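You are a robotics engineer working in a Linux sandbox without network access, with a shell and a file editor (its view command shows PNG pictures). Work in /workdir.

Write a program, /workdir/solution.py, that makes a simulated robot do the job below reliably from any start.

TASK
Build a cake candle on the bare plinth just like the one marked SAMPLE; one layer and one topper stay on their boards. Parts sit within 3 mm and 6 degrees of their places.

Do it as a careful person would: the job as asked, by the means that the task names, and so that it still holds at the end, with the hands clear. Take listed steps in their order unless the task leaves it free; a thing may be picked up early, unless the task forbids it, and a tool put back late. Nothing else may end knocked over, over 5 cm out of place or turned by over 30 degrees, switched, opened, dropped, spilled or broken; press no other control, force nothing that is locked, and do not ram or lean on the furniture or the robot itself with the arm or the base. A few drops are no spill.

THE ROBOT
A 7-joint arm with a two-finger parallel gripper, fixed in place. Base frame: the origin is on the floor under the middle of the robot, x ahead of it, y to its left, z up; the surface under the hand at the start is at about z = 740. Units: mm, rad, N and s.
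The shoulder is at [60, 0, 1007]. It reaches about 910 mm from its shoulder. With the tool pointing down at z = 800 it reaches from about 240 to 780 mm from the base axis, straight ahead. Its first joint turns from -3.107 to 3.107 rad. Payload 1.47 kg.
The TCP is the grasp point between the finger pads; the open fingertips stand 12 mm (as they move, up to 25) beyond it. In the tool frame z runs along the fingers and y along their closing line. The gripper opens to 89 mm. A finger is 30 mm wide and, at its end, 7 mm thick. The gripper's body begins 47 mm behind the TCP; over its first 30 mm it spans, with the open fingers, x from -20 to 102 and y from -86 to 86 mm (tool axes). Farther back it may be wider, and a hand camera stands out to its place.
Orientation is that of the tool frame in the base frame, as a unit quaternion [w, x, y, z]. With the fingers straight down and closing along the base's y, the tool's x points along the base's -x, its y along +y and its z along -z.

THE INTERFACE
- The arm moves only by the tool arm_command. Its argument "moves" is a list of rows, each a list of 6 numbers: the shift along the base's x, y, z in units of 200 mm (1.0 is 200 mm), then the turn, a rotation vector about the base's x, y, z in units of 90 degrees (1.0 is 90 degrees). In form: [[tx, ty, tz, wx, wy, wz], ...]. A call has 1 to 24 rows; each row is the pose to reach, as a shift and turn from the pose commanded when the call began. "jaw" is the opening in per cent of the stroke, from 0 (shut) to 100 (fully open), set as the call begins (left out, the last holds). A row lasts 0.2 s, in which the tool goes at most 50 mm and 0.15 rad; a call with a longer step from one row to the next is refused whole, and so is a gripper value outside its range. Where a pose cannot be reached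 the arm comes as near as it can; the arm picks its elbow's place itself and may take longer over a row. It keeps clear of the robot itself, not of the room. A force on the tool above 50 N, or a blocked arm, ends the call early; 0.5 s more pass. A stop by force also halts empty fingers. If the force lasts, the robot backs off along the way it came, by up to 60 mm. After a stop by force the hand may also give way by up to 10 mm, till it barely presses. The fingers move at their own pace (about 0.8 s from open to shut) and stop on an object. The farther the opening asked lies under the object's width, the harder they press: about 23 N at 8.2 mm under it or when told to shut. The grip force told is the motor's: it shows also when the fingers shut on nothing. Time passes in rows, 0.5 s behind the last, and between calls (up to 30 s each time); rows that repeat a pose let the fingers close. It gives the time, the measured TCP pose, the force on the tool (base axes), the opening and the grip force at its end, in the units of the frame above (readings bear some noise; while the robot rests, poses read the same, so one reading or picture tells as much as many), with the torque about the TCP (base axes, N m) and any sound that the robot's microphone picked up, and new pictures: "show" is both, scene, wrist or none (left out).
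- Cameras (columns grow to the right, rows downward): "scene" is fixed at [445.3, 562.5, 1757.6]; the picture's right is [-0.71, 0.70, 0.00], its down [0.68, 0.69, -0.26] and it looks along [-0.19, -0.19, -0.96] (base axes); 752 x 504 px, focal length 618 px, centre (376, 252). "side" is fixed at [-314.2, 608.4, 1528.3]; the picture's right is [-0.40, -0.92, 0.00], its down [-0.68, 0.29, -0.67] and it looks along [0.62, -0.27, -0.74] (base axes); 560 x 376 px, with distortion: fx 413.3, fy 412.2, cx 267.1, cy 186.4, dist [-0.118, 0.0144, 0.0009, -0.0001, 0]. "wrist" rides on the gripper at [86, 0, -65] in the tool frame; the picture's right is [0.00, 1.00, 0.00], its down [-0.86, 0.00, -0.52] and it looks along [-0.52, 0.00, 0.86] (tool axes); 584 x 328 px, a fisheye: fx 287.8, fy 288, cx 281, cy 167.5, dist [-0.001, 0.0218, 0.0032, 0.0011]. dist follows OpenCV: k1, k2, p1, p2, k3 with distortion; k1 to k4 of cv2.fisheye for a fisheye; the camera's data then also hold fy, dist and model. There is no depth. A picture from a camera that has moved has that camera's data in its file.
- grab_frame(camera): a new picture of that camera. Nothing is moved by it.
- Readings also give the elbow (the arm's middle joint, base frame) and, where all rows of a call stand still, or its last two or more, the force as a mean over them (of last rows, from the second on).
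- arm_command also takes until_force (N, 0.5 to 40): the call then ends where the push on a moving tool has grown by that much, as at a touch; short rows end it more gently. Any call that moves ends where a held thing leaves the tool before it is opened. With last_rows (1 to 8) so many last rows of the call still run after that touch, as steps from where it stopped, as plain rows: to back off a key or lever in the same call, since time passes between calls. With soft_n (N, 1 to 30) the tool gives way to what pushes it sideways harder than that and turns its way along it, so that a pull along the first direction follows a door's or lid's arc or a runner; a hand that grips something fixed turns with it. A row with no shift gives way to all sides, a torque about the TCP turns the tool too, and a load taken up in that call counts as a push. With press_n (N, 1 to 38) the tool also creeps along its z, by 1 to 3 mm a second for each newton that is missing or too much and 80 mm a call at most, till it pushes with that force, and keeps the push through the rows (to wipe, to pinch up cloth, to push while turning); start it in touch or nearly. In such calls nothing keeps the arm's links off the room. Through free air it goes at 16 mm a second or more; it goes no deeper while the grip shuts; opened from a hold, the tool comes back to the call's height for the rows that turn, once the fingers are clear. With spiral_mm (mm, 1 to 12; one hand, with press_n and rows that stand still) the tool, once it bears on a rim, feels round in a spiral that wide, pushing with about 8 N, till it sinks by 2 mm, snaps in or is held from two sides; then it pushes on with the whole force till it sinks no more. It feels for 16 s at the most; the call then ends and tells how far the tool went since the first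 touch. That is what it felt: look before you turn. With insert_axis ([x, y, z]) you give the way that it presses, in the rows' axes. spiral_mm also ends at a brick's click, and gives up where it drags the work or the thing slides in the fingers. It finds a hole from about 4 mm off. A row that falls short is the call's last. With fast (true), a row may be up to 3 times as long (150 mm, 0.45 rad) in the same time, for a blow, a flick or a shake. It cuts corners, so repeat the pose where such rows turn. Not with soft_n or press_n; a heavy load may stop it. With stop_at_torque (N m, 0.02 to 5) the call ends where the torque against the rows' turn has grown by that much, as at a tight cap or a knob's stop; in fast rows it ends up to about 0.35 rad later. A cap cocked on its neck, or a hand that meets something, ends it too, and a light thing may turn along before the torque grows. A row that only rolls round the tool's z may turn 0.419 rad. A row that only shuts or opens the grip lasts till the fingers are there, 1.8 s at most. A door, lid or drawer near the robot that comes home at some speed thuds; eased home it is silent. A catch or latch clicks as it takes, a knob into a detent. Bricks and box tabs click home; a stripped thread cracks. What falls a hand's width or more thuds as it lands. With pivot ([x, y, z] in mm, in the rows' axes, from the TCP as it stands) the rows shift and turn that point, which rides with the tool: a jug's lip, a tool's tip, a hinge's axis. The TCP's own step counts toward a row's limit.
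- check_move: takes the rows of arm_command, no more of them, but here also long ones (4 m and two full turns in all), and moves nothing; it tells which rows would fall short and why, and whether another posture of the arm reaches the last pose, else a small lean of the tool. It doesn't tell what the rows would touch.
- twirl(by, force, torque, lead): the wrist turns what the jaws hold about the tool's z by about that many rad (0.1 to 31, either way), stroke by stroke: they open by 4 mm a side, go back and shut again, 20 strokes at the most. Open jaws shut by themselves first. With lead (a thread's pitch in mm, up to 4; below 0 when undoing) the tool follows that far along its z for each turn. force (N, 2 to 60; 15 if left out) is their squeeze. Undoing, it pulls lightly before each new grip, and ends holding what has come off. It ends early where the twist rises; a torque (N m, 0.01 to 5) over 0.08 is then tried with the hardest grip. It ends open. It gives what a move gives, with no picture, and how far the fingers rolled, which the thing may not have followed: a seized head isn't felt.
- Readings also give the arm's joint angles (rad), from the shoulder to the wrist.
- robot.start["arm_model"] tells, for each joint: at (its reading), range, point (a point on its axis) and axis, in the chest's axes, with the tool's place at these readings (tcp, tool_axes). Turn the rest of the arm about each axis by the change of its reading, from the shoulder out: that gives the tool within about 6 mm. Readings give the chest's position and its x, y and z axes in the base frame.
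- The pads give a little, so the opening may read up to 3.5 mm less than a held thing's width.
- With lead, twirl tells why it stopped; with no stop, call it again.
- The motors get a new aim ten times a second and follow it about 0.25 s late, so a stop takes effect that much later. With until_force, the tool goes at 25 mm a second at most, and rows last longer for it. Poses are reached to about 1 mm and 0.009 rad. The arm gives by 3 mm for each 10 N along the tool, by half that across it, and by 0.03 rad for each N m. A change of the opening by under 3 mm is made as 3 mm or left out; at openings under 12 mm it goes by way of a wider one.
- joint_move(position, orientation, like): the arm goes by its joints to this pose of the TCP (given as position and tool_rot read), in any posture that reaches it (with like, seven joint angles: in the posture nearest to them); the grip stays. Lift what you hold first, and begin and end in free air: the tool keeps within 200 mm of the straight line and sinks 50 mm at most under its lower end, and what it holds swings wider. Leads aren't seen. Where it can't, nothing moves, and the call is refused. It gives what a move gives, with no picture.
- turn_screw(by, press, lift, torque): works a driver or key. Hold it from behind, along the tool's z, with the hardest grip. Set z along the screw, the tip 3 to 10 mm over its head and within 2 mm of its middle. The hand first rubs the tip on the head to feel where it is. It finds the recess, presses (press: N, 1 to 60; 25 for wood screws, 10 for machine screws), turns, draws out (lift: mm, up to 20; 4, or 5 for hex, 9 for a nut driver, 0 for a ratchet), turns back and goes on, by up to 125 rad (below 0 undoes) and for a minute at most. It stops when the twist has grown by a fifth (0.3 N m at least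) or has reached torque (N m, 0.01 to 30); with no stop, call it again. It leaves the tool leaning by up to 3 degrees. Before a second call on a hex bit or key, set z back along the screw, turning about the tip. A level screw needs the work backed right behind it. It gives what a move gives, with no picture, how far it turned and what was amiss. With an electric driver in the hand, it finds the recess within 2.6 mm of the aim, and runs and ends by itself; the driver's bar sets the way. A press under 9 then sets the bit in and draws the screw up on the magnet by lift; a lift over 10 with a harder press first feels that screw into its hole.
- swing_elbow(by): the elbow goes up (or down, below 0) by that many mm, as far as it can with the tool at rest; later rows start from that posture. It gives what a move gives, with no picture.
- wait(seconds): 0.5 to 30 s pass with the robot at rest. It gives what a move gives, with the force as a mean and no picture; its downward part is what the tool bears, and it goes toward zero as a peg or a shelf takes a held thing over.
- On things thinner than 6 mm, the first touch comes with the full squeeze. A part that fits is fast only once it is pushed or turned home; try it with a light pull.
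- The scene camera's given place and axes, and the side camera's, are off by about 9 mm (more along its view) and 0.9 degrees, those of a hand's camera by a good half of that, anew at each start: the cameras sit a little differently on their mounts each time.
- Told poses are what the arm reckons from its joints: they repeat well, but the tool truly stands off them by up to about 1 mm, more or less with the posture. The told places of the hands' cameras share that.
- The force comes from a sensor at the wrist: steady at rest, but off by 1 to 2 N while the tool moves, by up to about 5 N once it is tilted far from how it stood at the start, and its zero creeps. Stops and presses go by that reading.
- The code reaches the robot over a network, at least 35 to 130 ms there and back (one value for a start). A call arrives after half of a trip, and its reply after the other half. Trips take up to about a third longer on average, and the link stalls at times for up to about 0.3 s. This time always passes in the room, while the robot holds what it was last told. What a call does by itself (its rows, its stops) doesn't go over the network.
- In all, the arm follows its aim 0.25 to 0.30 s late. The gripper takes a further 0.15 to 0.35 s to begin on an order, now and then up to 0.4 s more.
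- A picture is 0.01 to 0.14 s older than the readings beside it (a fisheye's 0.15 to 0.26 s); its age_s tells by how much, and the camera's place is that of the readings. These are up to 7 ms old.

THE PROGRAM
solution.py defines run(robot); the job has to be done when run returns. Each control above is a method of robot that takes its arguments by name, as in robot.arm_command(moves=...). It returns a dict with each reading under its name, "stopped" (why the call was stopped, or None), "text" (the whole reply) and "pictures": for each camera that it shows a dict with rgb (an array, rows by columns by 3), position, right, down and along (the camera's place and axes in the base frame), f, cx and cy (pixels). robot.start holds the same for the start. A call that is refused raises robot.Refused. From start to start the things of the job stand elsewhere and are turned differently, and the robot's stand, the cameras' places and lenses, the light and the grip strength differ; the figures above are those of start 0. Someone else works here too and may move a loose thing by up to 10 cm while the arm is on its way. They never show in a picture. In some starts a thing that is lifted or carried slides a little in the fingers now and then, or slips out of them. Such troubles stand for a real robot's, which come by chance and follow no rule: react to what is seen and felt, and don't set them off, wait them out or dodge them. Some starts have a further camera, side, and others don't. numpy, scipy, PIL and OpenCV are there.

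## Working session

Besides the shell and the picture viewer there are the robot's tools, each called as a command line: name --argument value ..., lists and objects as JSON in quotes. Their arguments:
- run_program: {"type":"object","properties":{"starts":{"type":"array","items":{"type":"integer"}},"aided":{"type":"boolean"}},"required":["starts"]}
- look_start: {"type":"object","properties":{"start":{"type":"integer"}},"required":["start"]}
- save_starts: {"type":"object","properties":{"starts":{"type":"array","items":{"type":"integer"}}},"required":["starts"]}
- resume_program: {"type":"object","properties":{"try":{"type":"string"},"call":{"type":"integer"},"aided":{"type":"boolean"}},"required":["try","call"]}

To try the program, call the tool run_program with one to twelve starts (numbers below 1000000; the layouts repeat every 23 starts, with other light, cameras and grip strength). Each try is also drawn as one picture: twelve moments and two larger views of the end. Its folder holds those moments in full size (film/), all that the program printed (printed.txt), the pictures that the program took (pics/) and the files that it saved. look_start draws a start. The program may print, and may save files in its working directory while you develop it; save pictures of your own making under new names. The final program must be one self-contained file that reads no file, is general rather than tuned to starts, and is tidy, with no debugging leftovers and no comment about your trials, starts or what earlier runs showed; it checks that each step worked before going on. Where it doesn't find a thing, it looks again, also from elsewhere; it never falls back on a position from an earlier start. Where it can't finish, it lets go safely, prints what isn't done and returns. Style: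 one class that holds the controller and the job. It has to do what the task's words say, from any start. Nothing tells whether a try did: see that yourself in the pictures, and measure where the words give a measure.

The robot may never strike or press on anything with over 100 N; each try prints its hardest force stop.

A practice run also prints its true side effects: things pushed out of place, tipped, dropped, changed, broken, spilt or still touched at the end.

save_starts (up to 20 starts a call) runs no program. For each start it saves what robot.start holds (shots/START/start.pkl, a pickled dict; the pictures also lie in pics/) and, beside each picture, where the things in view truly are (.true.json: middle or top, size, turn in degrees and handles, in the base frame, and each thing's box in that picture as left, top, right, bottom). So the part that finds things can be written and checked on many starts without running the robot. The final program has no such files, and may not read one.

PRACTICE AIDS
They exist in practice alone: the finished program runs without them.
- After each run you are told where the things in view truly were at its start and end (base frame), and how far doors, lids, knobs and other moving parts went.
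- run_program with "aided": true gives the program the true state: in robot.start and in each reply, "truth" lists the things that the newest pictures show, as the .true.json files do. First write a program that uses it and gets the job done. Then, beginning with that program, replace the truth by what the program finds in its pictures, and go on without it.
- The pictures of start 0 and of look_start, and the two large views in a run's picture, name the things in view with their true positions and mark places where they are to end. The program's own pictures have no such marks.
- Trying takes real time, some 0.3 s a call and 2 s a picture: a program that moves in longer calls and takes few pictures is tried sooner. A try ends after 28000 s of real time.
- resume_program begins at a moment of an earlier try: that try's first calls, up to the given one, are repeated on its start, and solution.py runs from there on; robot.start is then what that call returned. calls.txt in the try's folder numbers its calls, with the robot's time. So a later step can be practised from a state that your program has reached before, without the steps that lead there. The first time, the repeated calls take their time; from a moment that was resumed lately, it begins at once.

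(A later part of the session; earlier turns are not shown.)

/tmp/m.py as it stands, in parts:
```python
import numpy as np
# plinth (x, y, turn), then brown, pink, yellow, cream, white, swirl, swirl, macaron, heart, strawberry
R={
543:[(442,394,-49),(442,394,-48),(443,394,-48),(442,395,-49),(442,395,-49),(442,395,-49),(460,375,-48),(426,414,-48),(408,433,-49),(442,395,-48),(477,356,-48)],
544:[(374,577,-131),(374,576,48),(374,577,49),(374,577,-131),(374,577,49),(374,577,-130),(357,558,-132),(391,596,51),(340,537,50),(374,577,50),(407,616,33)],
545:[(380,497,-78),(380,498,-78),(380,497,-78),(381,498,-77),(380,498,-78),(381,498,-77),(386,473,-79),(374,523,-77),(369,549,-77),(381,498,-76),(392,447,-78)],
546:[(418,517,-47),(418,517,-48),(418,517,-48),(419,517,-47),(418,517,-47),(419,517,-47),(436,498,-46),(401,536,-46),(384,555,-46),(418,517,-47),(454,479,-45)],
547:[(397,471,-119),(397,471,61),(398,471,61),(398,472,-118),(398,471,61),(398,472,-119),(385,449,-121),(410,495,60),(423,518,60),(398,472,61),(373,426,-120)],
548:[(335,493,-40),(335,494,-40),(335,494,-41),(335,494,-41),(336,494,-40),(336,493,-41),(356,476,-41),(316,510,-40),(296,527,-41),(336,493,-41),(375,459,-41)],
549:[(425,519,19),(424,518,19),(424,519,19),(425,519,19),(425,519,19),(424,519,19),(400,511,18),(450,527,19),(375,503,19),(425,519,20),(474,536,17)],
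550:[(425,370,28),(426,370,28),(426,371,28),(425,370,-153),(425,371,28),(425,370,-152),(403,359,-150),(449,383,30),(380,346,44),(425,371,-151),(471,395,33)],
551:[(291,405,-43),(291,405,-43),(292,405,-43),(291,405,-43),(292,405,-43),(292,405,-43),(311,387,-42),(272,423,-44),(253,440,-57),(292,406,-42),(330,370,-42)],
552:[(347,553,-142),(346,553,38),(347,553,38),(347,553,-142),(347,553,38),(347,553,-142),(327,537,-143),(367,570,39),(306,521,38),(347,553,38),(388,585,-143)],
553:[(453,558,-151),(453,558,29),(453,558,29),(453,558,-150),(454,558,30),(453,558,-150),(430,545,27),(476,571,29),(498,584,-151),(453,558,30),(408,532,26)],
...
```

View /workdir/runs/046_start562/film.png

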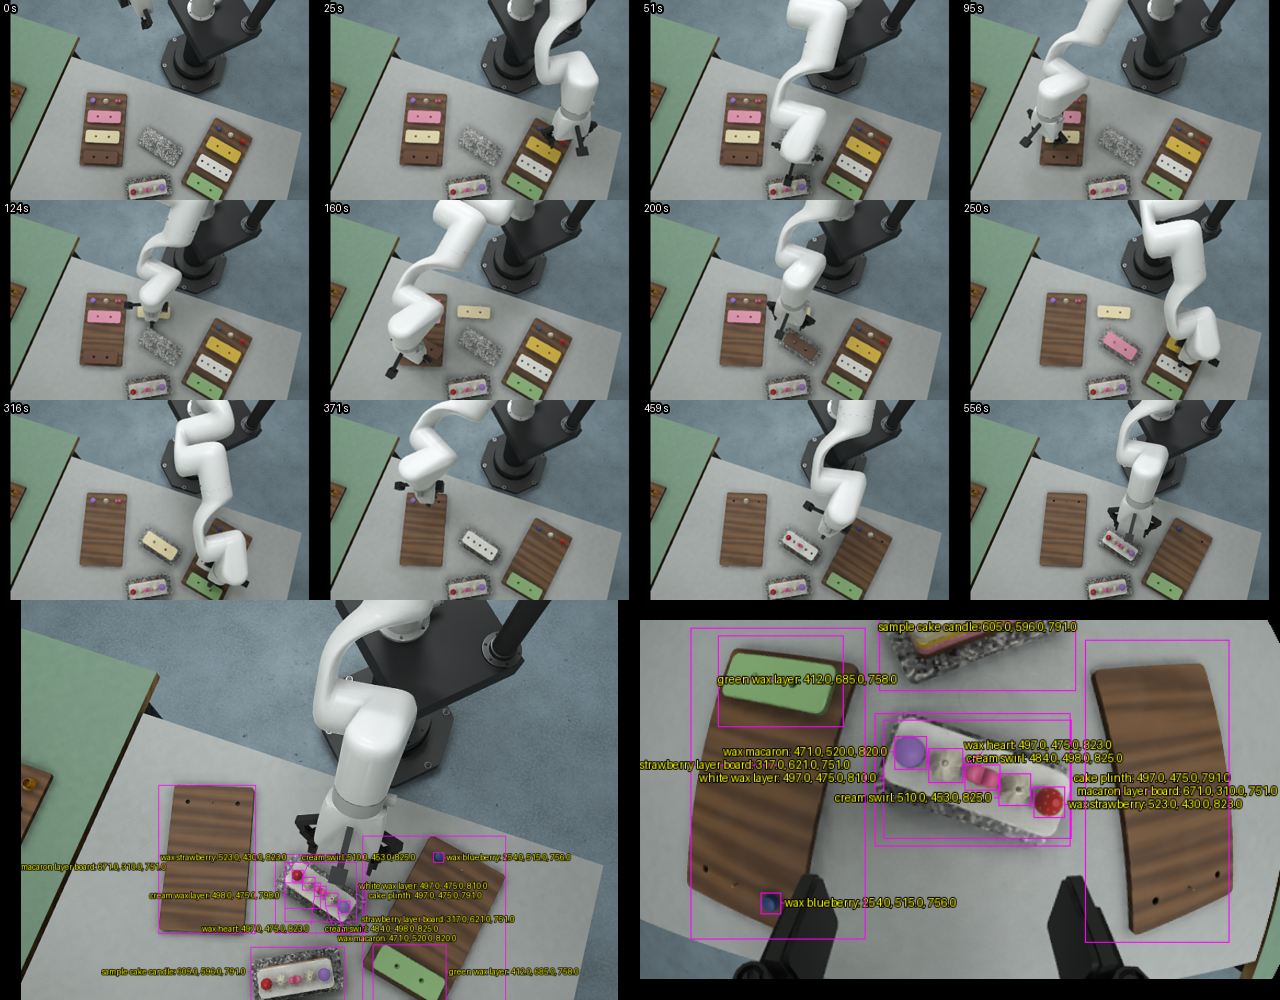

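```bash
cd /workdir && python3 - <<'E'
src=open('/tmp/m.py').read()
tail=src[src.index('off=['):]
exec('''import numpy as np
R={
555:[(477,354,-13),(477,354,-12),(478,354,-13),(477,354,-12),(478,354,-13),(478,353,-12),(503,348,-14),(452,359,-12),(427,364,-12),(478,354,-11),(529,343,-14)],
556:[(493,521,33),(493,521,33),(492,521,33),(493,522,-147),(493,522,-147),(493,522,-147),(471,507,-147),(515,535,32),(450,493,32),(493,522,34),(537,550,19)],
557:[(394,354,32),(394,354,33),(394,354,32),(394,354,-147),(395,354,32),(394,354,-148),(372,340,-146),(416,368,33),(438,382,34),(394,354,32),(350,326,-147)],
558:[(263,412,-141),(263,412,39),(263,413,39),(264,413,-140),(263,412,39),(263,413,-141),(243,396,40),(284,429,39),(304,446,39),(263,413,39),(223,380,40)],
559:[(451,342,-69),(451,342,-69),(451,342,-70),(452,342,-69),(452,342,-70),(451,342,-69),(460,318,-68),(442,366,-68),(432,391,-68),(451,342,-68),(469,294,-68)],
560:[(477,427,50),(477,427,50),(476,427,50),(477,428,-130),(477,428,50),(476,427,-131),(460,408,-128),(493,447,52),(511,466,52),(477,427,50),(442,388,-130)],
561:[(475,438,-46),(475,439,-46),(475,438,-47),(475,439,-47),(475,439,-47),(475,439,-46),(492,420,-45),(457,457,-45),(439,477,-44),(475,439,-46),(511,401,-45)],
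562:[(497,475,-59),(497,475,-59),(497,474,-59),(498,475,-59),(498,475,-59),(497,475,-60),(510,453,-58),(484,498,-83),(471,520,-70),(497,475,-59),(523,430,-59)],
563:[(438,579,-21),(438,580,-21),(438,580,-21),(438,580,-22),(439,580,-21),(438,580,-21),(462,570,-23),(414,589,13),(390,599,-19),(438,580,-22),(487,561,-23)],
564:[(396,515,-41),(396,516,-41),(397,515,-41),(396,516,-41),(396,516,-41),(396,515,-41),(416,498,-40),(376,532,-41),(357,550,-42),(396,516,-40),(436,482,-30)]}
'''+tail)
E
cmp solution.py final_v8.py && cmp solution.py runs/046_start564/solution.py && echo "final file = the one run"
```

```text
555 max mm 1.8 layers/heart deg 2 round spin 1
556 max mm 1.0 layers/heart deg 1 round spin 14
557 max mm 1.0 layers/heart deg 1 round spin 2
558 max mm 1.4 layers/heart deg 1 round spin 1
559 max mm 1.0 layers/heart deg 1 round spin 1
560 max mm 1.8 layers/heart deg 1 round spin 2
561 max mm 1.6 layers/heart deg 1 round spin 2
562 max mm 1.0 layers/heart deg 1 round spin 24
563 max mm 1.5 layers/heart deg 1 round spin 34
564 max mm 1.3 layers/heart deg 1 round spin 11
final file = the one run
```

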